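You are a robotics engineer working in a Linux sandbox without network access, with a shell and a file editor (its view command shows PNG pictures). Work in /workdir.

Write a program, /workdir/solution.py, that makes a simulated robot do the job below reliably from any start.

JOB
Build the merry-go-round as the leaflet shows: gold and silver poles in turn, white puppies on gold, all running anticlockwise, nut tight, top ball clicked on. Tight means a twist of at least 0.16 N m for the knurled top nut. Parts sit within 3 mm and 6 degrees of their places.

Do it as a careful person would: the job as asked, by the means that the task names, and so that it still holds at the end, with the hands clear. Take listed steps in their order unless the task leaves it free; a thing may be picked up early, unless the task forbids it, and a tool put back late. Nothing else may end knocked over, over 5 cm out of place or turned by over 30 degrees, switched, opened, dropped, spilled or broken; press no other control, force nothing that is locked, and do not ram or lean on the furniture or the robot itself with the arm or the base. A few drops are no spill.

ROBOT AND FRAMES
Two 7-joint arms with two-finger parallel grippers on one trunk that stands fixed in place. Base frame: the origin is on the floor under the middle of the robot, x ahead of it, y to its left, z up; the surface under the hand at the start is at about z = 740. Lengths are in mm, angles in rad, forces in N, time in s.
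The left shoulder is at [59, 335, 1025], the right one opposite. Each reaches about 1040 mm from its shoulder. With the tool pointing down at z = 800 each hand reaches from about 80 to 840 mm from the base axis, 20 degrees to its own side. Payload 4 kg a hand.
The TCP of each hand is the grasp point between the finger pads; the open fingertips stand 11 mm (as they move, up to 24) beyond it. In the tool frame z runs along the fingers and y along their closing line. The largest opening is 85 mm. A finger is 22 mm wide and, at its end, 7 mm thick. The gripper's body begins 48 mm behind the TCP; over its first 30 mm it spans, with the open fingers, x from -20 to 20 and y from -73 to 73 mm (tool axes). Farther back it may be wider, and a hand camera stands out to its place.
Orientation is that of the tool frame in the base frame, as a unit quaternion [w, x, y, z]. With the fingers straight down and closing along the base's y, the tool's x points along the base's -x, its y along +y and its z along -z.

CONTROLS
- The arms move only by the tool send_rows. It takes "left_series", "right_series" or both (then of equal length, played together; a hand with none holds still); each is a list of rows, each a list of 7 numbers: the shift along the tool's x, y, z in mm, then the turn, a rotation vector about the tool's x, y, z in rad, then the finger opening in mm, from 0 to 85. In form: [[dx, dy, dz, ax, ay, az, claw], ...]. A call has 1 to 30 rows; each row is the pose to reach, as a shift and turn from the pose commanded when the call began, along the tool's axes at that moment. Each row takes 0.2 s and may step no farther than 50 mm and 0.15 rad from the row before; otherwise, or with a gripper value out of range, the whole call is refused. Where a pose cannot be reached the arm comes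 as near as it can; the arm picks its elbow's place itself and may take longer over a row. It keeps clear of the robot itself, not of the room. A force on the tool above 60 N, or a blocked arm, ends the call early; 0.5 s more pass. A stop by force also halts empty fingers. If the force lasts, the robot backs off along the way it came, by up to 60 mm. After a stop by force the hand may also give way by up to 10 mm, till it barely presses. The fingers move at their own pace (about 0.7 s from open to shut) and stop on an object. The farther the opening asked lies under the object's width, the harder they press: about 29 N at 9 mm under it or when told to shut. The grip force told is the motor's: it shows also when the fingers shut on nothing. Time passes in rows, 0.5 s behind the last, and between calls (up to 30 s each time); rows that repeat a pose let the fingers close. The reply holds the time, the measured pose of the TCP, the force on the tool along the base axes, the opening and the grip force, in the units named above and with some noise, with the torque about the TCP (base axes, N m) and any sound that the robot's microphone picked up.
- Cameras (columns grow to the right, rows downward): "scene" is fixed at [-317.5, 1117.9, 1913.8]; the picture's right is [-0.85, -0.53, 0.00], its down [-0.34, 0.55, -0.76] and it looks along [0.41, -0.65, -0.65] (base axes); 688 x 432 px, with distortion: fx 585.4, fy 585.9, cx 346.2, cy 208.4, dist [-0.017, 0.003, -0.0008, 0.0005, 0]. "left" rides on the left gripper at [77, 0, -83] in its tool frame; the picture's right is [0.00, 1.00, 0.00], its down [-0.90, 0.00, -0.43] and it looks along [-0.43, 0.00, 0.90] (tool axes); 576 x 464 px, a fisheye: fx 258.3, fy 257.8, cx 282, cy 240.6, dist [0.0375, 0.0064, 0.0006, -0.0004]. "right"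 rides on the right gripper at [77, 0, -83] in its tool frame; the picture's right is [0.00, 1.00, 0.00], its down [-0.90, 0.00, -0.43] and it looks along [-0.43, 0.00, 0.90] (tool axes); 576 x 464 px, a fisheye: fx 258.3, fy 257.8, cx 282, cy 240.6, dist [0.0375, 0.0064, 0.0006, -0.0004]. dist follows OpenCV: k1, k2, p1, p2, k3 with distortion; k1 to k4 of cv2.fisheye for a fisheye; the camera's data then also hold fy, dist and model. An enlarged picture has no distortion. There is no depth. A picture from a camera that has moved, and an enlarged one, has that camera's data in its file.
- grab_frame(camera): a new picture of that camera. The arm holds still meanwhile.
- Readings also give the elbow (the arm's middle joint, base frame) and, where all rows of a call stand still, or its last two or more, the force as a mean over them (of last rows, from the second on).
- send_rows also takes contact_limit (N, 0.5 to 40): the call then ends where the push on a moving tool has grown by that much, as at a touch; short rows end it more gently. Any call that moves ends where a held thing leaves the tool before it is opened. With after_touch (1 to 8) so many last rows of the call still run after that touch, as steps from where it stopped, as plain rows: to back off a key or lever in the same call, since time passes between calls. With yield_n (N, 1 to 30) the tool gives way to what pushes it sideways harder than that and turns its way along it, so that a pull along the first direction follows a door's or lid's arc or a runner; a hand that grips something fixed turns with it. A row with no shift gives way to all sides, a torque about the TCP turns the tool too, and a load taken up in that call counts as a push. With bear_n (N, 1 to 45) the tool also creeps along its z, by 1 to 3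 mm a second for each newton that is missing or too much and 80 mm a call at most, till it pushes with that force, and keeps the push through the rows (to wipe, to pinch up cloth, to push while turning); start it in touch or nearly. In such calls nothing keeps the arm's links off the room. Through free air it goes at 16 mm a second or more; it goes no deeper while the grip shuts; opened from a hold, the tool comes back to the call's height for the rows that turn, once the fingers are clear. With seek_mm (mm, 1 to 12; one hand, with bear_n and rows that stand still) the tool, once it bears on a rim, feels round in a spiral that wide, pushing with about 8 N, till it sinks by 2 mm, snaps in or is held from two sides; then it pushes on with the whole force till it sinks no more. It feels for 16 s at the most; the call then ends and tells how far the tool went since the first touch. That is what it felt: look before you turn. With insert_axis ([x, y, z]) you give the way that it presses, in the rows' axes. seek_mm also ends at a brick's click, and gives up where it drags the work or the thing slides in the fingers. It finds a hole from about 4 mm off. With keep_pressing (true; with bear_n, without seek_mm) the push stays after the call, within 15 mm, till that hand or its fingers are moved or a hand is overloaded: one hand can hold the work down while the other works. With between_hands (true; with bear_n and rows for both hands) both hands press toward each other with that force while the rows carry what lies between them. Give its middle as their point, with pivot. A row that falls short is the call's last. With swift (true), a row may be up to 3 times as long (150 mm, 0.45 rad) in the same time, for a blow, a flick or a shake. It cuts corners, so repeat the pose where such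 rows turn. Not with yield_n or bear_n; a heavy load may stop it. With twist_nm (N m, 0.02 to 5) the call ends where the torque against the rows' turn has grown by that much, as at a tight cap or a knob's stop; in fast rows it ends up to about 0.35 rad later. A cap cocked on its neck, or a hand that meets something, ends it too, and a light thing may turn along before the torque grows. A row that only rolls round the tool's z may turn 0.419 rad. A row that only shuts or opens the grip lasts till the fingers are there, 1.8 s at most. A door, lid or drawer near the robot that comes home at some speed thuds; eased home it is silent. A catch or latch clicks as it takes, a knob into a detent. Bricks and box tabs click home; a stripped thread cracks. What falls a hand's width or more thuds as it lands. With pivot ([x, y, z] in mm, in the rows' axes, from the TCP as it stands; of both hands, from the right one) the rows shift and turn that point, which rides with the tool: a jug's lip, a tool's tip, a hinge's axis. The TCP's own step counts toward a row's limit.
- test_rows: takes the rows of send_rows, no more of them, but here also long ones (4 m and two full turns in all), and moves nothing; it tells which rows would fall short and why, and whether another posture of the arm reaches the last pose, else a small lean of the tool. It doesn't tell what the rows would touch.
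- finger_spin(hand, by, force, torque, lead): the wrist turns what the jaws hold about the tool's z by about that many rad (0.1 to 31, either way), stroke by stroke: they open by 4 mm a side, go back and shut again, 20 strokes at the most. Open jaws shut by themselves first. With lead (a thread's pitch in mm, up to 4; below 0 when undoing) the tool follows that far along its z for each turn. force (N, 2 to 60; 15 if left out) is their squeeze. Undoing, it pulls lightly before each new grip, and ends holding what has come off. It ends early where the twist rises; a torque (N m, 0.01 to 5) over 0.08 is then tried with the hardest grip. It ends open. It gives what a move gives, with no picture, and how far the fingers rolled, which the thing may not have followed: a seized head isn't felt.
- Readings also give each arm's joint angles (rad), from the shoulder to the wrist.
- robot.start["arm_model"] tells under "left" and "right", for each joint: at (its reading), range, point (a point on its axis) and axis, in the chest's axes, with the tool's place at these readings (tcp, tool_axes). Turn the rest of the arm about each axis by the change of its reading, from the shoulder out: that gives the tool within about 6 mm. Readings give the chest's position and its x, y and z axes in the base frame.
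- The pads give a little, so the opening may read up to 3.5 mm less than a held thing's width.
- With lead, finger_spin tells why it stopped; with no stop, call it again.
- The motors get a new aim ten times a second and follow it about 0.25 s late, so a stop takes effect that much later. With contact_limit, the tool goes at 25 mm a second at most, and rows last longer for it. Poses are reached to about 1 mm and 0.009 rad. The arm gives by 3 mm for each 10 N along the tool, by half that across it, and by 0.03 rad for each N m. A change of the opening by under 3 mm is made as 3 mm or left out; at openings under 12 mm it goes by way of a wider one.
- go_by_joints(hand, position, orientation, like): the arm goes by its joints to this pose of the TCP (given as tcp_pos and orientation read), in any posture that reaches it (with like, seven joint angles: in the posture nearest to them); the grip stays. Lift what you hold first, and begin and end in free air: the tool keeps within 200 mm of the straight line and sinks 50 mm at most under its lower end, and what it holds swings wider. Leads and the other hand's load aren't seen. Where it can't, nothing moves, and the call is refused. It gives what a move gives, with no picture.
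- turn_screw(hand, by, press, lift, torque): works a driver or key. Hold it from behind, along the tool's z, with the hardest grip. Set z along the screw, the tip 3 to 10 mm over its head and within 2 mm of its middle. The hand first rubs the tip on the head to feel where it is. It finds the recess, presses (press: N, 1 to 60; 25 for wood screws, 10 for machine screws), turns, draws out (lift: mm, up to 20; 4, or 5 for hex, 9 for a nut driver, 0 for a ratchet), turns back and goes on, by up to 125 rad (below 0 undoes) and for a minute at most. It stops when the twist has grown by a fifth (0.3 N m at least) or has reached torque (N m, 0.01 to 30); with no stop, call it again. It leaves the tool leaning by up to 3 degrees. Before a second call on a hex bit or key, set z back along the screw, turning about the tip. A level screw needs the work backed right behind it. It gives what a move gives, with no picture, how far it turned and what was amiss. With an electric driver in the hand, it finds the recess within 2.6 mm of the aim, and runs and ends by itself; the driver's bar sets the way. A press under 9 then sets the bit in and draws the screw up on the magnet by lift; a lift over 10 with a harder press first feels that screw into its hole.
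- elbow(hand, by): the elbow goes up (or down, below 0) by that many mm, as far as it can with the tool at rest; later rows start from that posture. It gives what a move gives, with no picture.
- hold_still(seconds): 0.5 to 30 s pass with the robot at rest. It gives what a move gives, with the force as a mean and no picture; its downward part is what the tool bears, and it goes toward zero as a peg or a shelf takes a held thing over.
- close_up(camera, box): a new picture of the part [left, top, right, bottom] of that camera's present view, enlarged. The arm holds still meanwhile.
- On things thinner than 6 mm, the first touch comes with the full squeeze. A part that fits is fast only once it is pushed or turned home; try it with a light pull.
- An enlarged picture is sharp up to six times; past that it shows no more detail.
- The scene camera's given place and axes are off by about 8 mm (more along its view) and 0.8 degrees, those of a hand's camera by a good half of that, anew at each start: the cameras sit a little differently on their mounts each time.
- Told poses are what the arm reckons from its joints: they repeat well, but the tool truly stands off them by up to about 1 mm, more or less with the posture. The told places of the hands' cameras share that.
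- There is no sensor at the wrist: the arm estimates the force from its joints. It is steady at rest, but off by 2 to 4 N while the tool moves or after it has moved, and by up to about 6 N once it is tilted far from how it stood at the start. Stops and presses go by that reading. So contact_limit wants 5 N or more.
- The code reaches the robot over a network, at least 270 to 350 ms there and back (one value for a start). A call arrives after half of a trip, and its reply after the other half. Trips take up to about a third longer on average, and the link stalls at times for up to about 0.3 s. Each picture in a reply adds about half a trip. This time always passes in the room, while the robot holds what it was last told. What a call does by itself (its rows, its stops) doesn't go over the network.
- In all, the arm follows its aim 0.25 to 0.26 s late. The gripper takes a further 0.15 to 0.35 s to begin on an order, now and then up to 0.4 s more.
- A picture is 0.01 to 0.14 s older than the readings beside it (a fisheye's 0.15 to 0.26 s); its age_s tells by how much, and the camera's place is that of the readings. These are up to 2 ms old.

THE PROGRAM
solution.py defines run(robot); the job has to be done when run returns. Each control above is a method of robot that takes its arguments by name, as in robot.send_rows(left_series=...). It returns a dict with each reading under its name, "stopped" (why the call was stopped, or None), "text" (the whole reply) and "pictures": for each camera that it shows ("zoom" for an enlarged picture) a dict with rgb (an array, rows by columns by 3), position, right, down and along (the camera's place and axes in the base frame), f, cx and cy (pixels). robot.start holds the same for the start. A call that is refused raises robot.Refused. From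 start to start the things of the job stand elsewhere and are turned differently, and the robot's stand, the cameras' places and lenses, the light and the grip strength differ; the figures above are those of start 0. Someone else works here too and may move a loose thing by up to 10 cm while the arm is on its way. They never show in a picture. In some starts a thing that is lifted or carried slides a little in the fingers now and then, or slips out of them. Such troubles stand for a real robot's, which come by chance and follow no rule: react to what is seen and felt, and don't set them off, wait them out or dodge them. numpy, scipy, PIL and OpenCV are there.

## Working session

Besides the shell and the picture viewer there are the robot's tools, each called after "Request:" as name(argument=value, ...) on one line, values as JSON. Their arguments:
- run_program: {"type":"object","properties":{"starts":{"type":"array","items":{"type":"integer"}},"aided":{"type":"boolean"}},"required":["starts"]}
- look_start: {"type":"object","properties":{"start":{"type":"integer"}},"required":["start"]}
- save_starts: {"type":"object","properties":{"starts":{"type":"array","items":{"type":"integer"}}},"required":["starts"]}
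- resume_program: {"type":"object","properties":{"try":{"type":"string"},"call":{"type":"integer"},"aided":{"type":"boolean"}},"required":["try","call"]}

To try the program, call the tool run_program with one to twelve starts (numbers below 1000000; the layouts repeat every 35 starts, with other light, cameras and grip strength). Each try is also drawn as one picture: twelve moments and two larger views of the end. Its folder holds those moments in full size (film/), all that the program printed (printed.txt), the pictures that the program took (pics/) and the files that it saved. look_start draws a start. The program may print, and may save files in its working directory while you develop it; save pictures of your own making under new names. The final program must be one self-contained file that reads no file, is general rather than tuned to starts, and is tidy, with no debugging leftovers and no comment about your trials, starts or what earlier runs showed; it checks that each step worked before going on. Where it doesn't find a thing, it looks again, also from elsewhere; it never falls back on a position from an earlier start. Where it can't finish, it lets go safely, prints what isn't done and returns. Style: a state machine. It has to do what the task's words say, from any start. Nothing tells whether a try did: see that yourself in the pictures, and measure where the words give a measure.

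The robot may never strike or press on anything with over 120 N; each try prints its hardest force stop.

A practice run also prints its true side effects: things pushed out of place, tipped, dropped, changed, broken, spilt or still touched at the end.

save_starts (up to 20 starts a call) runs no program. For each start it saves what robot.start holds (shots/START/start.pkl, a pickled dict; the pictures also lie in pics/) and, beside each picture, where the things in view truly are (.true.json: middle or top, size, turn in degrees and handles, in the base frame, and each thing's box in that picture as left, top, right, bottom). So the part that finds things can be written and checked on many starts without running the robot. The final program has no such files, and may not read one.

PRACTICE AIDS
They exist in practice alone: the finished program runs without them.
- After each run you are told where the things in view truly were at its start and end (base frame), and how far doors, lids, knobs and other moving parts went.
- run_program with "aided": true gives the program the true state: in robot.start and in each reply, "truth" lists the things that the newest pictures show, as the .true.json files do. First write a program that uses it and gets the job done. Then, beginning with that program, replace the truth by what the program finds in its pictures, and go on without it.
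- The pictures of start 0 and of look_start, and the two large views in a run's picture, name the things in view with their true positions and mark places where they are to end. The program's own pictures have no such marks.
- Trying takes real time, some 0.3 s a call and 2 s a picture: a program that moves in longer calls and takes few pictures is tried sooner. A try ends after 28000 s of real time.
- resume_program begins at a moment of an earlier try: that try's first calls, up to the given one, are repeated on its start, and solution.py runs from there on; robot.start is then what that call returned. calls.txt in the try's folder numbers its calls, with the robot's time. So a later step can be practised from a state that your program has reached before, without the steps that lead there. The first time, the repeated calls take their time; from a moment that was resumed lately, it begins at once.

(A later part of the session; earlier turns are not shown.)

```bash
cd /workdir/dev/src; cat 50_hand.py 55_find.py
```

```text
# ---------------------------------------------------------------- hands

SWING_ROOM, ABOVE_ALL = 22.0, 1165.0


class Stuck(Exception):
    """A step could not be carried out as planned."""


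class Scene:
    """What is known of the things on the table."""

    def __init__(self):
        self.things, self.hands, self.table, self.snapped = [], [], None, False

    def solids(self, but=()):
        return [(thing.shape, thing.T) for thing in self.things if thing.T is not None and thing not in but]

    def riders(self, carrier):
        return [thing for thing in self.things if thing.rides_on(carrier)]

    def within_reach(self, point):
        return any(np.linalg.norm((point - hand.arm.shoulder)[:2]) < 740 for hand in self.hands)

    def inside_table(self, point):
        return cv2.pointPolygonTest(self.table, (float(point[0]), float(point[1])), True)

    def floor(self, points, but=()):
        """The height at which a thing would come to lie under each of these points."""
        decks = [thing.T[2, 3] + thing.kind.deck(*np.moveaxis(carry(inverse(thing.T), points)[..., :2], -1, 0))
                 for thing in self.things if thing.kind.deck and thing.T is not None and thing not in but]
        return np.max([np.full(points.shape[:-1], TABLE), *decks], axis=0)

    def floors(self, place, reach, but):
        """The heights that the floor has within this reach of the place."""
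        heights = self.floor(place + reach * np.array([0 * X, X, -X, Y, -Y]), but)
        return [height for k, height in enumerate(heights) if (np.abs(heights[:k] - height) > 6).all()]

    def spare_places(self, part):
        """Places on the table that are free for the part, the roomiest and handiest first."""
        taken = np.concatenate([carry(T, shape.skin[::5, 0]) for shape, T in self.solids([part])])[:, :2]
        size, merits = part.shape.radius, []
        for place in (np.array([x, y, TABLE]) for x in range(240, 700, 20) for y in range(-560, 561, 20)):
            room = min(np.linalg.norm(taken - place[:2], axis=1).min() - size, 2 * self.inside_table(place) - 1.5 * size)
            if room > 10:
                merits.append((min(room, 90) - 0.1 * np.hypot(place[0] - 430, abs(place[1]) - 200), place))
        places = [place for _, place in sorted(merits, key=lambda entry: -entry[0])]
        while places:
            yield places[0]
            places = [place for place in places if np.linalg.norm(place - places[0]) > 70]

    def clearance(self, points, margins, but=()):
        """The least distance of the points from the table and the things, beyond their margins."""
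        least = (points[:, 2] - TABLE - margins).min()
        low, high = points.min(0), points.max(0)
        for shape, T in self.solids(but):
            middle = carry(T, shape.middle)
            if np.linalg.norm(middle - np.clip(middle, low, high)) < shape.radius + 30:
                local = carry(inverse(T), points)
                near = (np.abs(local - shape.middle) < shape.half + 30 + margins[:, None]).all(1)
                if near.any():
                    least = min(least, (shape.distance(local[near]) - margins[near]).min())
        return min(least, 30)


def between(start, end, share):
    swing = rotvec(start[:3, :3].T @ end[:3, :3])
    return pose(start[:3, 3] + share * (end[:3, 3] - start[:3, 3]), start[:3, :3] @ turn(swing, share))


def steps_between(start, end, length, angle):
    return max(1, int(np.ceil(max(np.linalg.norm(end[:3, 3] - start[:3, 3]) / length,
                                  np.linalg.norm(rotvec(start[:3, :3].T @ end[:3, :3])) / angle))))


def raised(T, level):
    return shifted(T, Z * max(0.0, level - T[2, 3]))


class Hand:
    """One arm with its gripper and camera. It holds `load`, whose pose in the tool frame is `grip`."""

    def __init__(self, robot, side, scene):
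        self.robot, self.side, self.scene = robot, side, scene
        start = robot.start
        self.arm = Arm(start['arm_model'][side], pose(start['chest position'], orthonormal(np.transpose(start['chest axes']))))
        self.fisheye = start['pictures'][side]
        self.green = table_colour(self.fisheye['rgb'])
        self.lens, self.claw, self.load, self.grip, self.held_width = LENS, 85.0, None, None, 0.0
        self.lost, self.dice = False, np.random.default_rng(0)
        self.read(start)

    def read(self, reply):
        w, x, y, z = reply[self.side + '_orientation']
        self.T = pose(reply[self.side + '_tcp_pos'], Rotation.from_quat([x, y, z, w]).as_matrix())
        self.angles = np.array(reply[self.side + '_joint angles'])
        self.width, self.force = reply[self.side + '_width'], np.array(reply[self.side + '_contact_force'])
        self.scene.snapped |= 'snap' in str(reply.get('heard'))
        if self.load and (self.width < self.held_width - 2.5 or 'left the tool' in (reply['stopped'] or '')):
            self.lost = True
            raise Stuck(f'the {self.unload().kind.name} slipped out of the fingers')
        return reply

    def unload(self):
        """Takes note that the load is no longer held, and gives it."""
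        part, self.load = self.load, None
        part.put(self.T @ self.grip)
        return part

    def row(self, T):
        step = inverse(self.T) @ T
        return [*step[:3, 3].tolist(), *rotvec(step[:3, :3]).tolist(), float(self.claw)]

    def send(self, rows, **options):
        return self.read(self.robot.send_rows(**{self.side + '_series': rows}, **options))

    def glide(self, goal, step=45.0, settle=2, **options):
        """Moves the tool straight to the goal; tells why it stopped short, if it did."""
        while True:
            count = steps_between(self.T, goal, step, 0.14)
            rows = [self.row(between(self.T, goal, k / count)) for k in range(1, count + 1)]
            last = count + settle <= 30
            stopped = self.send(rows + rows[-1:] * settle if last else rows[:25], **options)['stopped']
            if stopped or last:
                return stopped

    def set_claw(self, opening):
        self.claw = float(np.clip(opening, 0, 85))
        self.send([self.row(self.T)] * 2)

    def open_by(self, gap):
        self.set_claw(max(self.width, 6) + gap)

    def press_home(self):
        """Pushes down ever harder, till what is under the fingers snaps in."""
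        rest, top = self.force[2], self.T[2, 3]
        while not self.scene.snapped and self.force[2] - rest < 48 and top - self.T[2, 3] < 14:
            self.send([self.row(shifted(self.T, -1.5 * Z))] * 2)

    def reaches(self, poses):
        return 'short' not in self.robot.test_rows(**{self.side + '_series': [self.row(T) for T in poses]})['text']

    def bodies(self, T):
        held = [(self.load.shape, T @ self.grip)] if self.load else []
        return [(gripper(round(min(self.width, 85))), T)] + held

    def room(self, T, joints=None, but=()):
        """How far the hand, its load and its forearm would be from everything else."""
        points = np.concatenate([carry(place, shape.skin[::3, 0]) for shape, place in self.bodies(T)])
        margins = np.zeros(len(points))
        if joints is not None:
            points = np.concatenate([points, np.linspace(joints[1], joints[2], 12)])
            margins = np.concatenate([margins, np.full(12, 48.0)])
        other = next(hand for hand in self.scene.hands if hand is not self)
        corners = [other.arm.shoulder - 250 * Z, *other.arm.forward(other.angles)[1], other.T[:3, 3]]
        limbs = np.concatenate([np.linspace(start, end, 6) for start, end in itertools.pairwise(corners)])
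        apart = np.linalg.norm(points[::10, None] - limbs, axis=2).min() - 110
        return min(apart, self.scene.clearance(points, margins, but))

    def line_room(self, start, end, but=()):
        count = steps_between(start, end, 12, 0.1)
        return min(self.room(between(start, end, k / count), but=but) for k in range(1, count + 1))

    def swing_is_free(self, first, last):
        count = int(np.abs(last - first).max() / 0.06) + 2
        path = [self.arm.forward(angles) for angles in np.linspace(first, last, count)]
        places = np.array([T[:3, 3] for T, _ in path])
        if (np.linalg.norm(places - np.linspace(places[0], places[-1], count), axis=1).max() > 170
                or places[:, 2].min() < min(places[0, 2], places[-1, 2]) - 40):
            return False
        return all(self.room(T, joints) > SWING_ROOM for T, joints in path)

    def swing(self, goal, angles, splits=2):
        """Goes by the joints to the goal; in halves, if the robot finds no way at one go."""
        x, y, z, w = Rotation.from_matrix(goal[:3, :3]).as_quat().tolist()
        try:
            self.read(self.robot.go_by_joints(hand=self.side, position=goal[:3, 3].tolist(), orientation=[w, x, y, z],
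                                              like=angles.tolist()))
        except self.robot.Refused:
            if not splits:
                raise Stuck(f'the {self.side} arm finds no way') from None
            halfway = (self.angles + angles) / 2
            self.swing(self.arm.forward(halfway)[0], halfway, splits - 1)
            self.swing(goal, angles, splits - 1)

    def unflip(self):
        """Leaves a posture with the wrist bent backward; only rows take the wrist through its straight position."""
        bends = [np.r_[self.angles[:4], 0, bend, self.angles[6]] for bend in np.linspace(-0.4, 0.6, 11)]
        self.swing(self.arm.forward(bends[0])[0], bends[0])
        self.send([self.row(self.arm.forward(angles)[0]) for angles in bends])
        if self.angles[5] < 0:
            raise Stuck(f'the {self.side} wrist stays bent backward')

    def rise(self, least, step):
        """Goes straight up by this much or more, till the hand and its load are in the clear."""
        height = least
        while height < 230 and self.room(shifted(self.T, Z * height)) < 9:
            height += 10
        while height > 10 and not np.isfinite(self.arm.posture([shifted(self.T, Z * height)])[1]):
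            height -= 10
        if self.glide(shifted(self.T, Z * height), step):
            raise Stuck(f'the {self.side} hand is caught')

    def gates(self, T, then=()):
        """For ever higher levels, a pose over T up to there that the arm can get to from T in a straight line.

        Where the arm is too short for that, the pose is drawn in toward the shoulder.
        """
        least, gate = min(2, self.room(T) - 1), T
        inward = unit((self.arm.shoulder - T[:3, 3]) * [1, 1, 0])
        for level in np.arange(780, 1240, 30):
            for back in (0, 40, 90) if level > T[2, 3] else ():
                higher = shifted(raised(T, level), back * inward)
                if np.isfinite(self.arm.posture([higher, T, *then])[1]):
                    if self.line_room(T if back else gate, higher) > least:
                        gate = higher
                    break
            yield gate

    def route(self, first, last, detours):
        """Postures that lead freely from the first to the last, straight or by way of one more; or None."""
        if self.swing_is_free(first, last):
            return [last]
        steepest = max(-0.5, *(self.arm.forward(angles)[0][2, 2] + 0.1 for angles in (first, last)))
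        for spread in np.linspace(0.1, 0.5, detours):
            via = (first + last) / 2 + spread * self.dice.normal(size=7) * [1, 1, 0.6, 1, 0.6, 1, 0]
            T, joints = self.arm.forward(via)
            if ((via > self.arm.low + 0.15) & (via < self.arm.high - 0.15)).all() and T[2, 2] < steepest and joints[1, 2] > 1080:
                if self.room(T, joints) > 28 and self.swing_is_free(first, via) and self.swing_is_free(via, last):
                    return [via, last]
        return None

    def travel(self, goal, then=()):
        """Takes the tool through free air to the goal, in a posture from which it can go on to `then`.

        It takes the lowest free way; far above all things, the choice of the way may be left to the robot.
        """
        angles, strain = self.arm.posture([goal, *then], self.angles)
        if not np.isfinite(strain):
            raise Stuck(f'the {self.side} arm does not reach there')
        margin = min(10, self.room(self.T) - 1, self.room(goal) - 1)
        if (np.abs(angles - self.angles).max() < 0.8 and self.line_room(self.T, goal) > margin
                and self.reaches([goal, *then])):
            return self.arrive(goal)
        tried = None
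        for detours in (0, 25):
            for start, end in zip(self.gates(self.T), self.gates(goal, then)):
                if tried == (start[2, 3], end[2, 3]) or min(self.room(start), self.room(end)) < SWING_ROOM:
                    continue
                tried = start[2, 3], end[2, 3]
                last = self.arm.posture([end, goal, *then], self.angles)[0]
                if not self.route(self.arm.nearest(start, self.angles), last, detours):
                    continue
                if start[2, 3] > self.T[2, 3]:
                    self.glide(start, settle=0)
                route = self.route(self.angles, last, 4 * detours)
                if route:
                    for via in route[:-1]:
                        self.swing(self.arm.forward(via)[0], via)
                    self.swing(end, last)
                    return self.arrive(goal)
        if min(start[2, 3], end[2, 3]) < ABOVE_ALL:
            raise Stuck(f'the {self.side} arm has no free way')
        self.glide(start, settle=0)
        if self.angles[5] < 0:
            self.unflip()
            return self.travel(goal, then)
        self.swing(end, self.arm.posture([end, goal, *then], self.angles)[0], 0)
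        return self.arrive(goal)

    def arrive(self, goal):
        stopped = self.glide(goal)
        if stopped or np.linalg.norm(self.T[:3, 3] - goal[:3, 3]) > 4:
            raise Stuck(f'the {self.side} arm did not arrive: {stopped}')

    def survey(self):
        return View(self.robot.grab_frame(camera=self.side)['pictures'][self.side], self)

    def look(self, point, radius):
        """An enlarged picture of the ball of this radius round the point."""
        local = carry(inverse(self.T @ self.lens), point)
        size = np.array(self.fisheye['rgb'].shape[1::-1])
        half = np.clip(self.fisheye['f'] * radius / np.linalg.norm(local), 48, 200)
        middle = np.clip(pixels(self.fisheye, local), half, size - half)
        box = np.round([*(middle - half), *(middle + half)]).astype(int).tolist()
        return View(self.robot.close_up(camera=self.side, box=box)['pictures']['zoom'], self)
# ---------------------------------------------------------------- finding

def grid(pace):
    return np.meshgrid(np.arange(100, 1000, pace), np.arange(-700, 700, pace), indexing='ij')


def best_views(views, point, count):
    """The views that look down on the point most steeply."""
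    usable = [view for view in views if view.sees(point[None], [])[0]]
    return sorted(usable, key=lambda view: np.linalg.norm((view.eye - point)[:2]))[:count]


def mosaic(views, points, colour, solids):
    """How much of a colour the views agree to see at these points, apart from that of known things."""
    votes, looks = np.zeros(points.shape[:-1]), np.full(points.shape[:-1], 0.02)
    for view in views:
        heed = view.frames(points) * unit(view.eye - points)[..., 2] ** 8
        votes += heed * view.sample(view.unexplained(colour, solids), points)
        looks += heed
    return votes / looks


def table_outline(views):
    """The corners of the rectangle that the green mat fills."""
    x, y = grid(8)
    green = mosaic(views, np.stack([x, y, np.full(x.shape, TABLE)], -1), GREEN, []) > 0.6
    green = cv2.morphologyEx(green.astype(np.uint8), cv2.MORPH_OPEN, np.ones((3, 3))) > 0
    return cv2.boxPoints(cv2.minAreaRect(np.float32(np.c_[x[green], y[green]])))


def blobs(views, kind, scene, but, level):
    """Places on the table where the kind's colour stands out in a patch of about its size, the clearest first."""
    size = np.sort(kind.shape.half)[1]
    pace = np.clip(size / 4, 3, 12)
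    x, y = grid(pace)
    floor = scene.floor(np.stack([x, y, np.full(x.shape, TABLE)], -1), but) if level is None else np.full(x.shape, level)
    points = np.stack([x, y, floor + min(kind.shape.middle[2] + kind.shape.half[2], 25)], -1)
    seen = mosaic(views, points, kind.colour, scene.solids(but))
    patch = cv2.GaussianBlur(seen, (0, 0), 0.5 * size / pace) - 0.8 * cv2.GaussianBlur(seen, (0, 0), 1.3 * size / pace)
    peaks = (patch == cv2.dilate(patch, np.ones((5, 5)))) & (patch > 0.03)
    peaks = [(height, place) for height, place in zip(patch[peaks], points[peaks])
             if scene.inside_table(place) > 0 and (size > 50 or scene.within_reach(place))]
    peaks.sort(key=lambda peak: -peak[0])
    return [place for height, place in peaks[:8 if size < 50 else 3] if height > 0.25 * peaks[0][0]]


def resting(shape, rests, place, floors):
    """The poses in which a thing may rest on one of these floors with its middle over the place."""
    return [shifted(rest, [*(place - carry(rest, shape.middle))[:2], floor]) for rest in rests for floor in floors]


def sightings(views, thing, scene, but, level=None):
    """Poses in which the thing may lie, on this level if it is known, the likeliest first with their likeness."""
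    shape, solids = thing.shape, scene.solids(but)
    size = np.sort(shape.half)[1]
    pace, found = np.clip(size / 8, 2, 8), []
    for place in blobs(views, thing.kind, scene, but, level):
        near = best_views(views, place, 3 if size < 50 else 5)
        for floor in (scene.floors(place, 20, but) if level is None else [level]) if near else ():
            start = scan(near, shape, resting(shape, thing.kind.usual_rests, place, [floor]), max(0.7 * size, 12), pace, solids)[1]
            T, quality = fit(near, shape, start, [5, 5, 3, 0.005, 0.005, 0.1], solids, 1.5 * pace)
            T = raised(T, start[2, 3])
            borne = level is not None or np.abs(scene.floors(carry(T, shape.middle), 6, but) - floor).min() < 7
            if borne and (size > 50 or scene.clearance(carry(T, shape.skin[:, 0]), np.zeros(len(shape.skin)), but) > -7):
                found.append((scan(near, shape, [T], 2, 2, solids)[0] * (0.5 + 0.5 * quality), T))
    return sorted(found, key=lambda sighting: -sighting[0])


def presence(views, thing, scene):
    """How much the views look as if the thing were where it is thought to be."""
    if thing.T is None:
        return 0.0
    near = best_views(views, thing.middle, 3)
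    return scan(near, thing.shape, [thing.T], 2, 2, scene.solids(scene.riders(thing)))[0] if near else 1.0


def find(views, things, scene, level=None):
    """Puts things where pictures from high above show them, the clearest first; a pose known so far is favoured."""
    but, options = [rider for thing in things for rider in scene.riders(thing)], []
    taken = {twin: twin.middle[:2] for twin in scene.things
             if twin not in but and twin.T is not None and any(twin.kind is thing.kind for thing in things)}
    for thing in things:
        poses = [(1.5 * presence(views, thing, scene) + 0.08, thing.T)] if thing.T is not None else []
        for likeness, T in poses + [sighting for sighting in sightings(views, thing, scene, but, level) if sighting[0] > 0.04]:
            place = carry(T, thing.shape.middle)[:2]
            options.append((likeness * 0.4 ** sum(np.linalg.norm(place - miss[:2]) < 15 for miss in thing.misses), thing, T, place))
    for _, thing, T, place in sorted(options, key=lambda option: -option[0]):
        if thing not in taken and all(np.linalg.norm(place - other) > 18 for other in taken.values()):
            taken[thing] = place
            if thing.T is None or not np.allclose(T, thing.T):
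                thing.put(T)


def about(T, point, R):
    """The pose T, turned by R about a point of its own frame."""
    centre = carry(T, point)
    return pose(centre - R @ centre, R) @ T


def best_of(fits):
    return max(fits, key=lambda found: found.quality)


def with_neck(views, T, solids):
    """The fit of the top ball whose globe is about where T has it; its neck is sought where red shows beside that."""
    ways = [z * Z + np.sqrt(1 - z * z) * flat(2.4 * k) for k, z in enumerate(steps(-1, 1, 0.005))]
    starts = [about(T, GLOBE, least_turn(T[:3, 2], way)) for way in ways]
    necks, merit = np.array([carry(start, NECK.skin[::3, 0]) for start in starts]), 0
    for view in views:
        beside = np.linalg.norm(np.cross(carry(T, GLOBE) - view.eye, unit(necks - view.eye)), axis=-1) > 14
        merit += (beside * view.sample(view.unexplained(RED, solids) + view.colours[RED] - 1, necks)).sum(1)
    return best_of(fit(views, BALL.shape, starts[k], [1, 1, 1, 0.2, 0.2, 0.2], solids, 3, pivot=GLOBE) for k in np.argsort(-merit)[:3])


def measured(views, thing, scene):
    """The pose of a loose thing from close views; it is first sought as it lay, then in any pose near there."""
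    shape, solids = thing.shape, scene.solids(scene.riders(thing))

    def rated(T, lean, reach):
        T, quality = fit(views, shape, T, [3, 3, 3, lean, lean, 0.1], solids, reach)
        return Fit(T, quality * float(ramp(scan(views, shape, [T], 1, 1, solids)[0], 0.05, 0.2)))

    def settled(start):
        free = rated(rated(start, 0.001, 3).T, 0.15, 2.5)
        if thing.kind is BALL:
            return rated(with_neck(views, free.T, solids).T, 0.15, 1.5)
        slope = angle_between(free.T[:3, 2], Z)
        rest = min((angle_between(rest[:3, 2], Z) for rest in thing.kind.rests), key=lambda angle: abs(angle - slope))
        if abs(rest - slope) > 0.12 or thing.kind in (GOLD_POLE, SILVER_POLE):
            return free
        level = rated(about(free.T, shape.middle, turn(unit(np.cross(Z, free.T[:3, 2])), rest - slope)), 0.001, 1.5)
        return level if level.quality > free.quality - 0.05 else free

    best = settled(thing.T)
    if best.quality < SURE:
        turns = [about(thing.T, shape.middle, turn(Z, angle)) for angle in (0, 0.12, -0.12, np.pi)]
        best = best_of([best] + [settled(scan(views, shape, starts, 6, 1, solids)[1]) for starts in (turns[:1], turns[1:])])
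    if best.quality < GOOD + 0.05:
        starts = resting(shape, thing.kind.rests, thing.middle, scene.floors(thing.middle, 12, [thing]))
        starts += [about(shifted(starts[0], 8 * Z), shape.middle, turn(flat(angle), lean))
                   for angle in np.arange(8) * np.pi / 4 for lean in (0.2, 0.45)]
        ranked = sorted((scan(views, shape, [T], 16, 2, solids) for T in starts), key=lambda found: -found[0])
        best = best_of([best] + [settled(T) for _, T in ranked[:5]])
    return best


def located(views, shape, starts, reach, doubt, solids, **options):
    """The pose of a part of the merry-go-round, which lies near one of the starts, most likely the first."""
    return best_of(fit(views, shape, T, doubt, solids, 3, **options)
                   for T in (starts[0], scan(views, shape, starts, reach, 1, solids)[1]))


def leanings(upright):
    """Poses that a pole may have within the play of its socket, the upright one first."""
    return [upright] + [about(upright, 5 * Z, turn(upright[:3, :3] @ [a, b, 0], 0.03))
                        for a, b in itertools.product(range(-2, 3), repeat=2) if a or b]


def in_fingers(view, shape, grip, pivot, solids):
    """The pose of a held part, which may have slid down and swung between the pads; the ball may also have rolled."""
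    closing, expected = view.tool[:3, 1], view.tool @ grip
    level = unit(np.cross(closing, Z))
    axes = np.column_stack([level, closing, np.cross(level, closing)])

    def settled(sag, swing, roll, loose):
        start = about(shifted(expected, -sag * Z), pivot, turn(closing, swing) @ turn(level, roll))
        T, quality = fit([view], shape, start, [0.4, 0.8, 0.6 * loose, 0.01 + abs(roll) / 4, 0.015 * loose, 0.01], solids, 1 + loose / 2, axes, pivot)
        return Fit(T, quality - 0.03 * (loose > 1) - 0.3 * np.hypot(swing, roll))

    best = settled(0, 0, 0, 1)
    swings = (0,) if best.quality > GOOD else (0, 0.07, -0.07, 0.16, -0.16)
    rolls = (0, 0.2, -0.2) if shape is BALL.shape else (0,)
    return best_of([best] + [settled(*slip, 3) for slip in itertools.product((0, 2.5, 5, 7.5, 10), swings, rolls)])
```

```bash
cd /workdir; cat dev/harness.py; cat dev/sl.py; ls runs/041_start0 | head -30; python3 dev/sl.py runs/041_start0 | head -120
```

```text
"""development wrapper: logs fits and states, saves overlays, checkpoints"""
import sys,time,pickle,os,copy,traceback; sys.path.insert(0,'/workdir/dev')
import numpy as np, cv2
def instrument(P,robot,pictures=True):
    S=dict(n=0,calls=0,t=0,state='',t0=time.time(),truth=None); log=open('log.txt','w'); os.makedirs('fits',exist_ok=True)
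    def say(*a): print(*a,file=log,flush=True)
    P.say=say
    def pr(*a): print(*a); say('  !!',*a)
    P.print=pr
    def watch(th,name):
        tt=S['known'].get('teal turntable'); W=S.setdefault('watch',{})
        if not tt or abs(tt['centre'][2]-786)>3: return
        for t in th:
            if 'pole' in t['name'] and 'holder' not in t['name'] or 'wooden puppy' in t['name']:
                c=np.array(t['centre'][:2])-tt['centre'][:2]
                if abs(np.hypot(*c)-64)<9 and 810<t['centre'][2]<840:
                    a=np.degrees(np.arctan2(c[1],c[0])); ideal=a-((a-tt['yaw']+15)%30-15); e=round(float((t['yaw']-ideal+45)%90-45 if 'pole' in t['name'] else (t['yaw']-ideal)%180-90),1)
                    key=(t['name'].split()[0],round((ideal-tt['yaw'])%360/30)); old=W.get(key)
                    if old is None or abs(old[0]-e)>1.4 or abs(old[1]-t['tilt'])>1.4:
                        if old is not None and S['state'] not in('straighten',): say(f"   TWIST call {S['calls']+S.get('base',0)} {name} {S['state']} {S.get('part')} {key} at {a:.0f}: {old} -> {(e,t['tilt'])}")
                        W[key]=(e,t['tilt'])
    class R:
        Refused=robot.Refused; start=robot.start
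        def __getattr__(s,name):
            f=getattr(robot,name)
            def g(**kw):
                try: r=f(**kw)
                except robot.Refused as e:
                    say('   REFUSED',name,e,{k:np.round(v,3).tolist() if k!='hand' else v for k,v in kw.items() if 'series' not in k},'from',S.get('q',{}).get(kw.get('hand'))); raise
                S['calls']+=1; S['t']=r.get('t',S['t'])
                if 'left_width' in r: S['q']={h:(r[h+'_joint angles'],r[h+'_tcp_pos']) for h in('left','right')}
                if name=='go_by_joints' and np.abs(np.array(r[kw['hand']+'_joint angles'])-kw['like']).max()>0.6: say('   POSTURE',S['calls'],np.round(kw['like'],2).tolist(),r[kw['hand']+'_joint angles'],r['text'][:200].replace('\n',' '))
                if name=='send_rows':
                    for h in('left','right'):
                        if h+'_series' in kw and r[h+'_joint angles'][5]<0: say('   FLIPPED',S['calls'],r[h+'_joint angles'])
                if r.get('truth'):
                    S['truth']=r['truth']; th=r['truth']['things'] if isinstance(r['truth'],dict) else r['truth']; K=S.setdefault('known',{})
                    for t in th: K[t['name']]=t
                    K['poles']=[t for t in th if 'pole' in t['name']]
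                    watch(th,name)
                extra=[k for k in r if 'sound' in k or 'heard' in k]
                if r.get('stopped') or extra or name in('finger_spin',) or (name=='test_rows' and 'short' in r['text']):
                    say(f"   call {S['calls']+S.get('base',0)} {name} stopped={r.get('stopped')}",{k:r[k] for k in extra+['fingers rolled','strokes'] if k in r},r['text'][-300:] if name=='test_rows' else r['text'][:200].replace('\n',' ') if name=='finger_spin' and kw['by']<0 else '',
                        *[f"{h}: F={r[h+'_contact_force']} w={r[h+'_width']} p={r[h+'_tcp_pos']}" for h in('left','right') if h+'_width' in r and (h+'_series' in kw or kw.get('hand')==h)])
                return r
            return g
    def draw(v,shape,T,solids):
        im=v.picture['rgb'][...,::-1].copy(); pts=v.contour(shape,T,solids,260)[0]
        for u in P.pixels(v.picture,v.local(P.carry(T,pts))): cv2.circle(im,tuple(np.round(u*8).astype(int).tolist()),7,(255,0,255),-1,cv2.LINE_AA,3)
        return im
    names={id(k.shape):k.name for k in vars(P).values() if isinstance(k,P.Kind)}; names[id(P.ROD_TIP)]='rod tip'
    def true_off(shape,T):
        th=S['truth'] or []; th=th['things'] if isinstance(th,dict) else th; pts=P.carry(T,shape.skin[:,0]); m=(pts.min(0)+pts.max(0))/2
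        key=names.get(id(shape),'?').split()[-1].replace('spacer','column')
        c=[np.array(t['centre'])-m for t in th if key in t['name']]
        return ' true-%s'%np.round(min(c,key=np.linalg.norm),1) if c else ''
    def report(tag,views,shape,T,r,solids,axes=np.eye(3),piv=None):
        piv=shape.middle if piv is None else piv; S['n']+=1
        say(f"   {tag}#{S['n']} q={r.quality:.2f} at {P.carry(r.T,piv).round(1)} d={((P.carry(r.T,piv)-P.carry(T,piv))@axes).round(1)} rot={np.degrees(P.rotvec(r.T[:3,:3]@T[:3,:3].T)@axes).round(1)} lean={np.degrees(P.angle_between(r.T[:3,2],P.Z)):.1f}"+true_off(shape,r.T))
        if pictures: cv2.imwrite(f"fits/{S['n']:03d}_{S['state']}.jpg",np.hstack([cv2.resize(draw(v,shape,r.T,solids),(576,576)) for v in views]))
        pickle.dump(dict(views=[dict(pic=v.picture,tool=v.tool,lens=v.hand.lens,green=v.hand.green,width=v.hand.width) for v in views],T=T,found=r.T,state=S['state'],part=S.get('part'),tag=tag,shape=names.get(id(shape)),solids=[(names.get(id(a)),b) for a,b in solids],truth=S['truth']),open(f"fits/{S['n']:03d}.pkl",'wb'))
    fit0=P.fit
    def fit(views,shape,T,doubt,solids,*a,**k):
        r=fit0(views,shape,T,doubt,solids,*a,**k)
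        if S['state'] not in('survey','take_stock','calibrate','search') and views[0].picture['f']>300 and not S.get('quiet'):
            report('fit',views,shape,T,r,solids,piv=a[2] if len(a)>2 else k.get('pivot'))
        return r
    P.fit=fit
    def quietly(name,after):
        f0=getattr(P,name)
        def f(*a,**k):
            S['quiet']=S.get('quiet',0)+1
            try: r=f0(*a,**k)
            finally: S['quiet']-=1
            after(r,*a,**k); return r
        setattr(P,name,f)
    quietly("located",lambda r,views,shape,starts,reach,doubt,solids,**k: report('loc',views,shape,starts[0],r,solids,piv=k.get('pivot')))
    quietly('in_fingers',lambda r,view,shape,grip,pivot,solids: report('held',[view],shape,view.tool@grip,r,solids,piv=pivot))
    quietly('measured',lambda r,views,thing,scene: report('meas',views,thing.shape,thing.T,r,scene.solids(scene.riders(thing))))
    cal0=P.calibrate
    def cal(views,shape,T,solids):
        S['cal']=S.get('cal',0)+1
        pickle.dump(dict(views=[dict(pic=v.picture,tool=v.tool,lens=v.hand.lens,green=v.hand.green,width=v.hand.width) for v in views],T=T,shape=names.get(id(shape)),side=views[0].hand.side,solids=[(names.get(id(a)),b) for a,b in solids],truth=S['truth']),open(f"fits/cal{S['cal']}.pkl",'wb'))
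        r=cal0(views,shape,T,solids); e=P.inverse(P.LENS)@views[0].hand.lens
        say('   calibrate',len(views),'q',round(r.quality,2),r.T[:3,3].round(1),e[:3,3].round(2),np.degrees(P.rotvec(e[:3,:3])).round(2))
        if pictures: cv2.imwrite(f"fits/cal{S['cal']}.jpg",np.hstack([cv2.resize(draw(v,shape,r.T,solids),(288,288)) for v in views]))
        return r
    P.calibrate=cal
    def leans(job):
        T=S.get('known',{}); tt=T.get('teal turntable')
        if not tt or not job.turntable.carrier: return
        out=[]
        for t in T.get('poles',[]):
            c=np.array(t['centre'][:2])-tt['centre'][:2]
            if abs(np.linalg.norm(c)-64)<9 and abs(t['centre'][2]-827)<4: out.append((t['name'][0],round(np.degrees(np.arctan2(c[1],c[0]))),t['tilt']))
        if out: say('   truth leans',out,'table',tt['yaw'],tt['tilt'])
    travel0=P.Hand.travel
    def travel(hand,goal,then=()):
        try: return travel0(hand,goal,then)
        except P.Stuck as e:
            if 'slipped' in str(e): raise
            f=f"stuck_{S['calls']+S.get('base',0)}.pkl"; say('   travel stuck',e,f)
            checkpoint(P,S['job'],S,f,dict(side=hand.side,goal=goal,then=then)); raise
    P.Hand.travel=travel
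    on0=P.Job.on_turntable
    def on(job,views,part,*a):
        r=on0(job,views,part,*a)
        if S['state'] in('look_under','review') and part in job.puppies:
            m=P.carry(r.T,part.shape.middle); tt=S.get('known',{}).get('teal turntable'); true=''
            if tt:
                c=m[:2]-tt['centre'][:2]; k=round((np.degrees(np.arctan2(c[1],c[0]))-tt['yaw'])%360/30)
                true=[v for key,v in S.get('watch',{}).items() if key[0] in('white','brown') and (key[1]-k)%12==0]
            say(f"   UNDER {S['state']} {part.kind.name} q={r.quality:.2f} twist={np.degrees(P.wrap(P.heading(r.T[:3,0])-P.heading(part.T[:3,0]))):.1f} astray={np.linalg.norm((m-part.middle)[:2]):.1f} lean={np.degrees(P.angle_between(r.T[:3,2],P.Z)):.1f} true={true}")
        return r
    P.Job.on_turntable=on
    enter0=P.Job.enter
    def enter(job,state):
        S['job']=job; S['state']=state.__name__; S['part']=job.part.kind.name if job.steps else None
        say(f"[{S['calls']+S.get('base',0)} t={S['t']:.0f} real={time.time()-S['t0']:.0f}] {state.__name__} {job.part.kind.name if job.steps else ''}")
        if state.__name__=='next_step' and not job.reworks:
            checkpoint(P,job,S); leans(job)
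        if state.__name__=='search': checkpoint(P,job,S,f"pre_{S['calls']+S.get('base',0)}.pkl")
        if state.__name__=='grasp':
            p=job.pick; say('   pick',p.hand.side,'tilt',round(np.degrees(P.angle_between(p.tool[:3,2],-P.Z))),'yaw',round(np.degrees(P.wrap(P.heading(p.tool[:3,1])-np.pi/2))),'open',p.opening,'cost',round(p.cost,2))
        before=[None if t.T is None else t.middle for t in job.scene.things]
        r=enter0(job,state)
        if state.__name__=='take_stock':
            say('   ',[(t.kind.name,None if t.T is None else t.middle.round().astype(int).tolist()) for t in job.large+job.small])
        if state.__name__=='search':
            say('    moved:',[(t.kind.name,None if b is None else b.round().astype(int).tolist(),None if t.T is None else t.middle.round().astype(int).tolist(),None if t.T is None else round(np.degrees(P.angle_between(t.T[:3,2],P.Z)))) for t,b in zip(job.scene.things,before) if (b is None)!=(t.T is None) or b is not None and not any(o is not None and u.kind is t.kind and np.linalg.norm(o-t.middle)<0.5 for u,o in zip(job.scene.things,before))])
        if state.__name__ in('take_stock','search'):
            pickle.dump(dict(log=[dict(hand=v.hand.side,tag='survey',pic=v.picture,tool=v.tool,opening=round(min(85,v.hand.width))) for v in job.views],truth=S['truth'],green={h.side:h.green for h in job.hands},lens={h.side:h.lens for h in job.hands}),open(f"views_{S['calls']+S.get('base',0)}.pkl",'wb'))
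        return r
    P.Job.enter=enter
    return R(),S
def checkpoint(P,job,S,file=None,extra=None):
    th=job.scene.things
    d=dict(things=[(None if t.carrier is None else th.index(t.carrier),t.offset) for t in th],left=sum(1 for s in job.steps if s.carrier),table=job.scene.table,
           hands=[dict(lens=h.lens,claw=h.claw,green=h.green,fisheye=h.fisheye,arm=h.arm.__dict__) for h in job.hands],model=job.robot.start.get('arm_model'))
    d['v2']=d['v3']=d['v7']=1; d['extra']=extra; d['now']=[dict(T=h.T,angles=h.angles,width=h.width,grip=h.grip,load=None if h.load is None else th.index(h.load)) for h in job.hands]
    d['chest']={k:job.robot.start[k] for k in('chest position','chest axes')}
    pickle.dump(d,open(file or f"ck_{S['calls']+S.get('base',0)}.pkl",'wb'))
def restore(P,robot,file):
    d=pickle.load(open(file,'rb')); st=dict(robot.start)
    if 'left_tcp_pos' not in st: st.update(robot.hold_still(seconds=0.5))
    st['arm_model']=d['model']; st['pictures']={s:h['fisheye'] for s,h in zip(('left','right'),d['hands'])}
    type(robot).start=st; job=P.Job(robot); th=job.scene.things
    for t,(c,o) in zip(th,d['things']): t.carrier=None if c is None else th[c]; t.offset=o
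    job.steps=job.steps[len(job.steps)-d['left']+('v3' not in d)-('v7' not in d and d['left']>0):]; job.scene.table=d['table']
    for h,e in zip(job.hands,d['hands']): h.lens,h.claw,h.green=e['lens'],e['claw'],e['green']
    job.uncalibrated=[]; job.rounds=1
    return job
def go(robot,resume=None,stop=None,setup=None):
    import prog as P
    R,S=instrument(P,robot)
    if resume:
        job=restore(P,R,resume); state=job.next_step; S['base']=int(resume.split('_')[-1][:-4])
    else: job=P.Job(R); state=job.survey
    if setup: setup(P,job)
    try:
        while state and not (stop and stop(job,state)): state=job.enter(state)
    except Exception: traceback.print_exc(file=sys.stdout)
    print('left',len(job.steps),'t',S['t'],'real',round(time.time()-S['t0']))
    if S.get('watch'): print('true twist|lean:',*[f'{k[0][0]}{k[1]%12}:{v[0]:.0f}|{v[1]}' for k,v in sorted(S['watch'].items(),key=lambda e:e[0][1]%12)],'reworks',job.reworks)
    job.S=S; return job

def offline(file):
    import prog as P
    d=pickle.load(open(file,'rb'))
    class R: start=dict(pickle.load(open('/workdir/shots/0/start.pkl','rb')),**d['chest'])
    job=restore(P,R(),file)
    for h,e in zip(job.hands,d['now']): h.T,h.angles,h.width,h.grip=e['T'],e['angles'],e['width'],e['grip']; h.load=None if e['load'] is None else job.scene.things[e['load']]
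    return job,d['extra']
"""short log: one line per step"""
import sys,re
for f in sys.argv[1:]:
    print('=====',f); line=''
    for l in open(f+'/log.txt'):
        l=l.rstrip()
        m=re.match(r'\[(\d+) t=(\d+) real=(\d+)\] (\w+) ?(.*)',l)
        if m:
            if m[4] in('next_step','survey'): print(line); line=f'[{m[1]} {m[2]}s] {m[5]}:'
            elif m[4] in('recover','search','set_down','give_up','screw','click','review','straighten'): line+=f' <{m[4]}@{m[1]}>'
            continue
        m=re.match(r'\s+(\w+)#(\d+) q=([\d.]+) at \[.*?\] d=\[(.*?)\] rot=\[(.*?)\] lean=(\S*)',l)
        if m:
            d=[float(x) for x in m[4].split()]; n=sum(x*x for x in d)**.5
            line+=f' {m[1][0]}{m[2]}:{m[3][1:] if m[3][0]=="0" else "1"}'+(f'/{n:.1f}' if n>0.9 else ''); continue
        m=re.match(r'\s+pick (\w+) tilt (\S+) yaw (\S+) open (\S+)',l)
        if m: line+=f' ({m[1][0].upper()} t{m[2]} y{m[3]})'; continue
        m=re.match(r'\s+call (\d+) (\w+) stopped=(.*)',l)
        if m:
            t=m[3]; k='touch' if 'changed by as much' in t else 'LOST' if 'left the tool' in t else t[:150]
            z=re.search(r'p=\[.*?, .*?, (.*?)\]',t); line+=f' {{{m[1]} {k} z{z[1] if z else ""}}}'; continue
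        if 'REFUSED' in l: line+=' REF'; continue
        line+='\n    '+l.strip()[:420]+'\n   '
    print(line)
calls.txt
ck_132.pkl
ck_164.pkl
ck_199.pkl
ck_230.pkl
ck_261.pkl
ck_292.pkl
ck_324.pkl
ck_357.pkl
ck_417.pkl
ck_458.pkl
ck_466.pkl
ck_478.pkl
ck_508.pkl
ck_514.pkl
ck_534.pkl
ck_543.pkl
ck_572.pkl
ck_581.pkl
ck_611.pkl
ck_617.pkl
ck_637.pkl
ck_645.pkl
ck_658.pkl
ck_687.pkl
ck_697.pkl
ck_710.pkl
ck_74.pkl
ck_98.pkl
film
===== runs/041_start0

[0 0s] bearing ring:
    calibrate 8 q 0.89 [437.2  11.8 740. ] [1.96 0.03 2.74] [-0.4  -0.6  -0.44]
   
    calibrate 8 q 0.89 [437.   10.9 740. ] [3.8  1.17 8.74] [-0.11  0.07 -0.13]
   
    [('leaflet', [666, 0, 875]), ('pole tray', [386, -239, 759]), ('puppy tray', [386, 261, 759]), ('base', [437, 12, 850]), ('turntable', [444, 261, 772]), ('canopy', [442, -221, 783]), ('bearing ring', [270, -253, 763]), ('drum', [216, -64, 763]), ('spacer', [269, -207, 775]), ('top ball', [307, -392, 752]), ('nut', [421, -348, 764]), ('bead', [412, -403, 748])]
   
[74 163s] bearing ring: m1:.97/1.6 (L t20 y-45) f2:.87 h3:.85/2.2
[98 233s] bearing ring: l4:.82/1.5 m5:.93/2.2 (L t39 y151) f6:.85 REF REF h7:.92 f8:.93 l9:.98/1.2
[132 306s] turntable: l10:.79 m11:.88/2.0 (L t40 y-120) f12:.91 h13:.89 f14:.00 l15:.96
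[164 362s] drum: l16:.80 m17:.98/2.5 (R t15 y-74) f18:.86 h19:1 f20:.00 l21:1
[199 432s] spacer: l22:.77 m23:.99 (R t36 y-57) f24:.98 h25:.99 f26:.91/1.1 l27:1
[230 502s] gold pole: l28:.95 m29:.96/0.9 (R t28 y180) f30:.98 h31:1 f32:.92 l33:.99
[261 554s] silver pole:
    truth leans [('g', -136, 0)] table -76.0 0
    l34:.88 m35:.92/1.0 (R t28 y180) f36:.98 h37:.94 f38:.89 l39:.94
[292 607s] gold pole:
    truth leans [('g', -136, 0), ('s', -75, 1)] table -76.0 0
    l40:.84 m41:.96 (R t15 y180) f42:.81 h43:.96 f44:.91 l45:.97
[324 658s] silver pole:
    truth leans [('g', -15, 0), ('g', -135, 0), ('s', -75, 0)] table -76.0 0
    l46:.88 m47:.92 (R t28 y180) f48:.96 h49:.98 f50:.91 l51:.99
[357 716s] gold pole:
    truth leans [('g', -15, 0), ('s', 44, 0), ('g', -136, 0), ('s', -76, 0)] table -76.0 0
    l52:.87/1.5 m53:.95/1.3 (R t28 y180) f54:.92 h55:.75/12.1 f56:.88
    TWIST call 387 send_rows insert gold pole ('gold', 10) at -145: (0.0, 0) -> (0.0, 3)
   
    TWIST call 387 send_rows insert gold pole ('gold', 6) at 100: (0.0, 0) -> (7.0, 6)
   
    TWIST call 388 send_rows insert gold pole ('gold', 2) at -22: (0.0, 0) -> (0.0, 4)
   
    TWIST call 388 send_rows insert gold pole ('silver', 4) at 37: (0.0, 0) -> (0.0, 4)
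   
    TWIST call 388 send_rows insert gold pole ('gold', 10) at -149: (0.0, 3) -> (0.0, 5)
   
    TWIST call 388 send_rows insert gold pole ('silver', 0) at -83: (0.0, 0) -> (0.0, 5)
    {388 touch z899.5}
    TWIST call 390 send_rows insert gold pole ('gold', 6) at 99: (7.0, 6) -> (7.0, 8)
   
    TWIST call 391 send_rows insert gold pole ('gold', 2) at -27: (0.0, 4) -> (0.0, 1)
   
    TWIST call 391 send_rows insert gold pole ('gold', 6) at 96: (7.0, 8) -> (9.0, 8)
   
    TWIST call 392 send_rows insert gold pole ('gold', 2) at -25: (0.0, 1) -> (0.0, 6)
    {392 touch z898.8}
    TWIST call 393 send_rows insert gold pole ('silver', 4) at 34: (0.0, 4) -> (0.0, 6)
   
    TWIST call 393 send_rows insert gold pole ('gold', 6) at 95: (9.0, 8) -> (11.0, 8)
   
    TWIST call 395 send_rows insert gold pole ('gold', 2) at -28: (0.0, 6) -> (0.0, 4)
   
    TWIST call 395 send_rows insert gold pole ('silver', 4) at 32: (0.0, 6) -> (0.0, 4)
   
    TWIST call 396 send_rows insert gold pole ('gold', 2) at -26: (0.0, 4) -> (0.0, 6)
   
    TWIST call 396 send_rows insert gold pole ('silver', 4) at 34: (0.0, 4) -> (0.0, 6)
   
    TWIST call 396 send_rows insert gold pole ('gold', 6) at 97: (11.0, 8) -> (10.0, 10)
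    {396 touch z898.2}
    TWIST call 399 send_rows insert gold pole ('gold', 2) at -29: (0.0, 6) -> (0.0, 4)
   
    TWIST call 399 send_rows insert gold pole ('silver', 4) at 31: (0.0, 6) -> (0.0, 4)
   
    TWIST call 400 send_rows insert gold pole ('gold', 2) at -26: (0.0, 4) -> (0.0, 6)
   
    TWIST call 400 send_rows insert gold pole ('silver', 4) at 33: (0.0, 4) -> (0.0, 6)
   
    TWIST call 401 send_rows insert gold pole ('gold', 2) at -29: (0.0, 6) -> (0.0, 4)
   
    TWIST call 401 send_rows insert gold pole ('silver', 4) at 31: (0.0, 6) -> (0.0, 4)
   
    TWIST call 401 send_rows insert gold pole ('gold', 6) at 97: (10.0, 10) -> (11.0, 12)
   
    TWIST call 403 send_rows insert gold pole ('gold', 2) at -28: (0.0, 4) -> (0.0, 6)
   
    TWIST call 403 send_rows insert gold pole ('silver', 4) at 32: (0.0, 4) -> (0.0, 6)
   
    TWIST call 403 send_rows insert gold pole ('gold', 6) at 97: (11.0, 12) -> (13.0, 13)
    {403 touch z897.2}
    TWIST call 405 send_rows insert gold pole ('gold', 6) at 96: (13.0, 13) -> (14.0, 16)
    {405 touch z895.5}
    TWIST call 406 send_rows insert gold pole ('gold', 2) at -33: (0.0, 6) -> (0.0, 4)
   
    TWIST call 406 send_rows insert gold pole ('silver', 4) at 27: (0.0, 6) -> (0.0, 4)
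   
    TWIST call 406 send_rows insert gold pole ('gold', 6) at 95: (14.0, 16) -> (16.0, 15)
   
    TWIST call 407 send_rows insert gold pole ('gold', 2) at -33: (0.0, 4) -> (-1.0, 6)
   
    TWIST call 407 send_rows insert gold pole ('silver', 4) at 26: (0.0, 4) -> (0.0, 6)
   
    TWIST call 407 send_rows insert gold pole ('gold', 6) at 95: (16.0, 15) -> (17.0, 17)
    {407 touch z894.9}
    TWIST call 409 send_rows release gold pole ('gold', 2) at -50: (-1.0, 6) -> (0.0, 1)
   
    TWIST call 409 send_rows release gold pole ('silver', 0) at -108: (0.0, 5) -> (0.0, 3)
    l57:.24/1.8 l58:.19/2.3
    !! check: the gold pole is not in its place
    <recover@417>
[417 827s] gold pole:
    truth leans [('g', -50, 0), ('s', 8, 5), ('g', -170, 4), ('s', -108, 3)] table -110.0 0
    m59:.39/17.4
    !! inspect: the gold pole is not where it was
    <recover@428> <search@428>
    moved: [('turntable', [437, 12, 786], [436, 11, 786], 0), ('gold pole', [390, -33, 826], [416, -50, 826], 0), ('silver pole', [452, -50, 826], [478, -38, 826], 0), ('gold pole', [498, -6, 826], [499, 23, 826], 0), ('silver pole', [483, 56, 827], [457, 71, 827], 0), ('gold pole', [421, 74, 827], [426, 122, 746], 93)]
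   
[458 903s] gold pole:
    truth leans [('g', -50, 0), ('s', 8, 5), ('g', -170, 4), ('s', -108, 3)] table -110.0 0
    m60:.92/15.0
[466 946s] gold pole:
    truth leans [('g', -50, 0), ('s', 8, 5), ('g', -170, 4), ('s', -108, 3)] table -110.0 0
    l61:.85 m62:.80
[478 967s] gold pole:
    truth leans [('g', -50, 0), ('s', 8, 5), ('g', -170, 4), ('s', -108, 3)] table -110.0 0
   
    !! choose: the gold pole cannot be gripped
    <recover@478> <search@478>
    moved: [('gold pole', [413, 114, 746], [394, 105, 745], 93)]
```

```bash
cd /workdir; grep -n "#5[2-9] " runs/041_start0/log.txt; sed -n 370,412p runs/041_start0/calls.txt | cut -c1-220; ls runs/041_start0/fits | sed -n 100,120p
```

```text
156:   loc#52 q=0.87 at [436.7  11.9 786. ] d=[-1.4  0.5  0.1] rot=[ 0.2 -0.3 -0.6] lean=0.4 true-[ 0.3 -1.   0.3]
158:   meas#53 q=0.95 at [ 323.8 -297.   805.8] d=[ 0.  -1.2 -0.4] rot=[ 0.   0.  -0.1] lean=0.0 true-[-0.8  0.   0.2]
161:   fit#54 q=0.92 at [ 323.8 -296.9  805.9] d=[-0.   0.2  0. ] rot=[ 0. -0.  0.] lean=0.0 true-[-0.8 -0.1  0.1]
163:   held#55 q=0.75 at [420.7  74.1 876.7] d=[ -0.1   0.2 -12.1] rot=[-2.   8.6 -0. ] lean=8.9 true-[ 6.1  0.2 -6. ]
164:   fit#56 q=0.88 at [436.8  12.  785.6] d=[ 0.1  0.1 -0.4] rot=[-0.1  0.   0.2] lean=0.3 true-[ 0.2 -1.1  0.6]
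209:   loc#57 q=0.24 at [421.3  74.1 782. ] d=[-0.   0.  -1.8] rot=[-0.2 -0.3 -0. ] lean=0.4 true-[-15.   37.1 -80. ]
210:   loc#58 q=0.19 at [421.3  74.  786.1] d=[ 0.  -0.   2.3] rot=[ 4.1 -2.3 -0. ] lean=5.1 true-[-48.6 -71.8  -1.9]
217:   meas#59 q=0.39 at [429.5  60.2 833.7] d=[  8.3 -13.6   6.9] rot=[-38.4  -8.7 160. ] lean=27.2 true-[ 67.  -41.4  -6.3]
370 752.5 s send_rows
371 752.9 s close_up
372 753.4 s test_rows
373 755.7 s send_rows
374 756.0 s close_up
375 757.2 s test_rows
376 759.0 s send_rows
377 759.3 s close_up
378 762.4 s send_rows
379 764.0 s send_rows
380 765.6 s send_rows
381 767.6 s send_rows
382 770.1 s send_rows
383 776.9 s go_by_joints
384 779.1 s send_rows
385 779.4 s close_up
386 781.6 s test_rows
387 782.9 s send_rows
388 785.0 s send_rows
389 787.1 s send_rows
390 788.3 s send_rows
391 789.5 s send_rows
392 791.6 s send_rows
393 793.4 s send_rows
394 794.7 s send_rows
395 795.9 s send_rows
396 798.4 s send_rows
397 800.2 s send_rows
398 801.4 s send_rows
399 802.6 s send_rows
400 805.3 s send_rows
401 806.6 s send_rows
402 807.8 s send_rows
403 810.1 s send_rows
404 811.7 s send_rows
405 813.2 s send_rows
406 814.7 s send_rows
407 816.2 s send_rows
408 817.9 s send_rows
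409 819.5 s send_rows
410 821.1 s send_rows
411 821.4 s close_up
412 822.7 s test_rows
050_insert.jpg
051.pkl
051_check.jpg
052.pkl
052_aim.jpg
053.pkl
053_inspect.jpg
054.pkl
054_grasp.jpg
055.pkl
055_insert.jpg
056.pkl
056_insert.jpg
057.pkl
057_check.jpg
058.pkl
058_check.jpg
059.pkl
059_inspect.jpg
060.pkl
060_inspect.jpg
```

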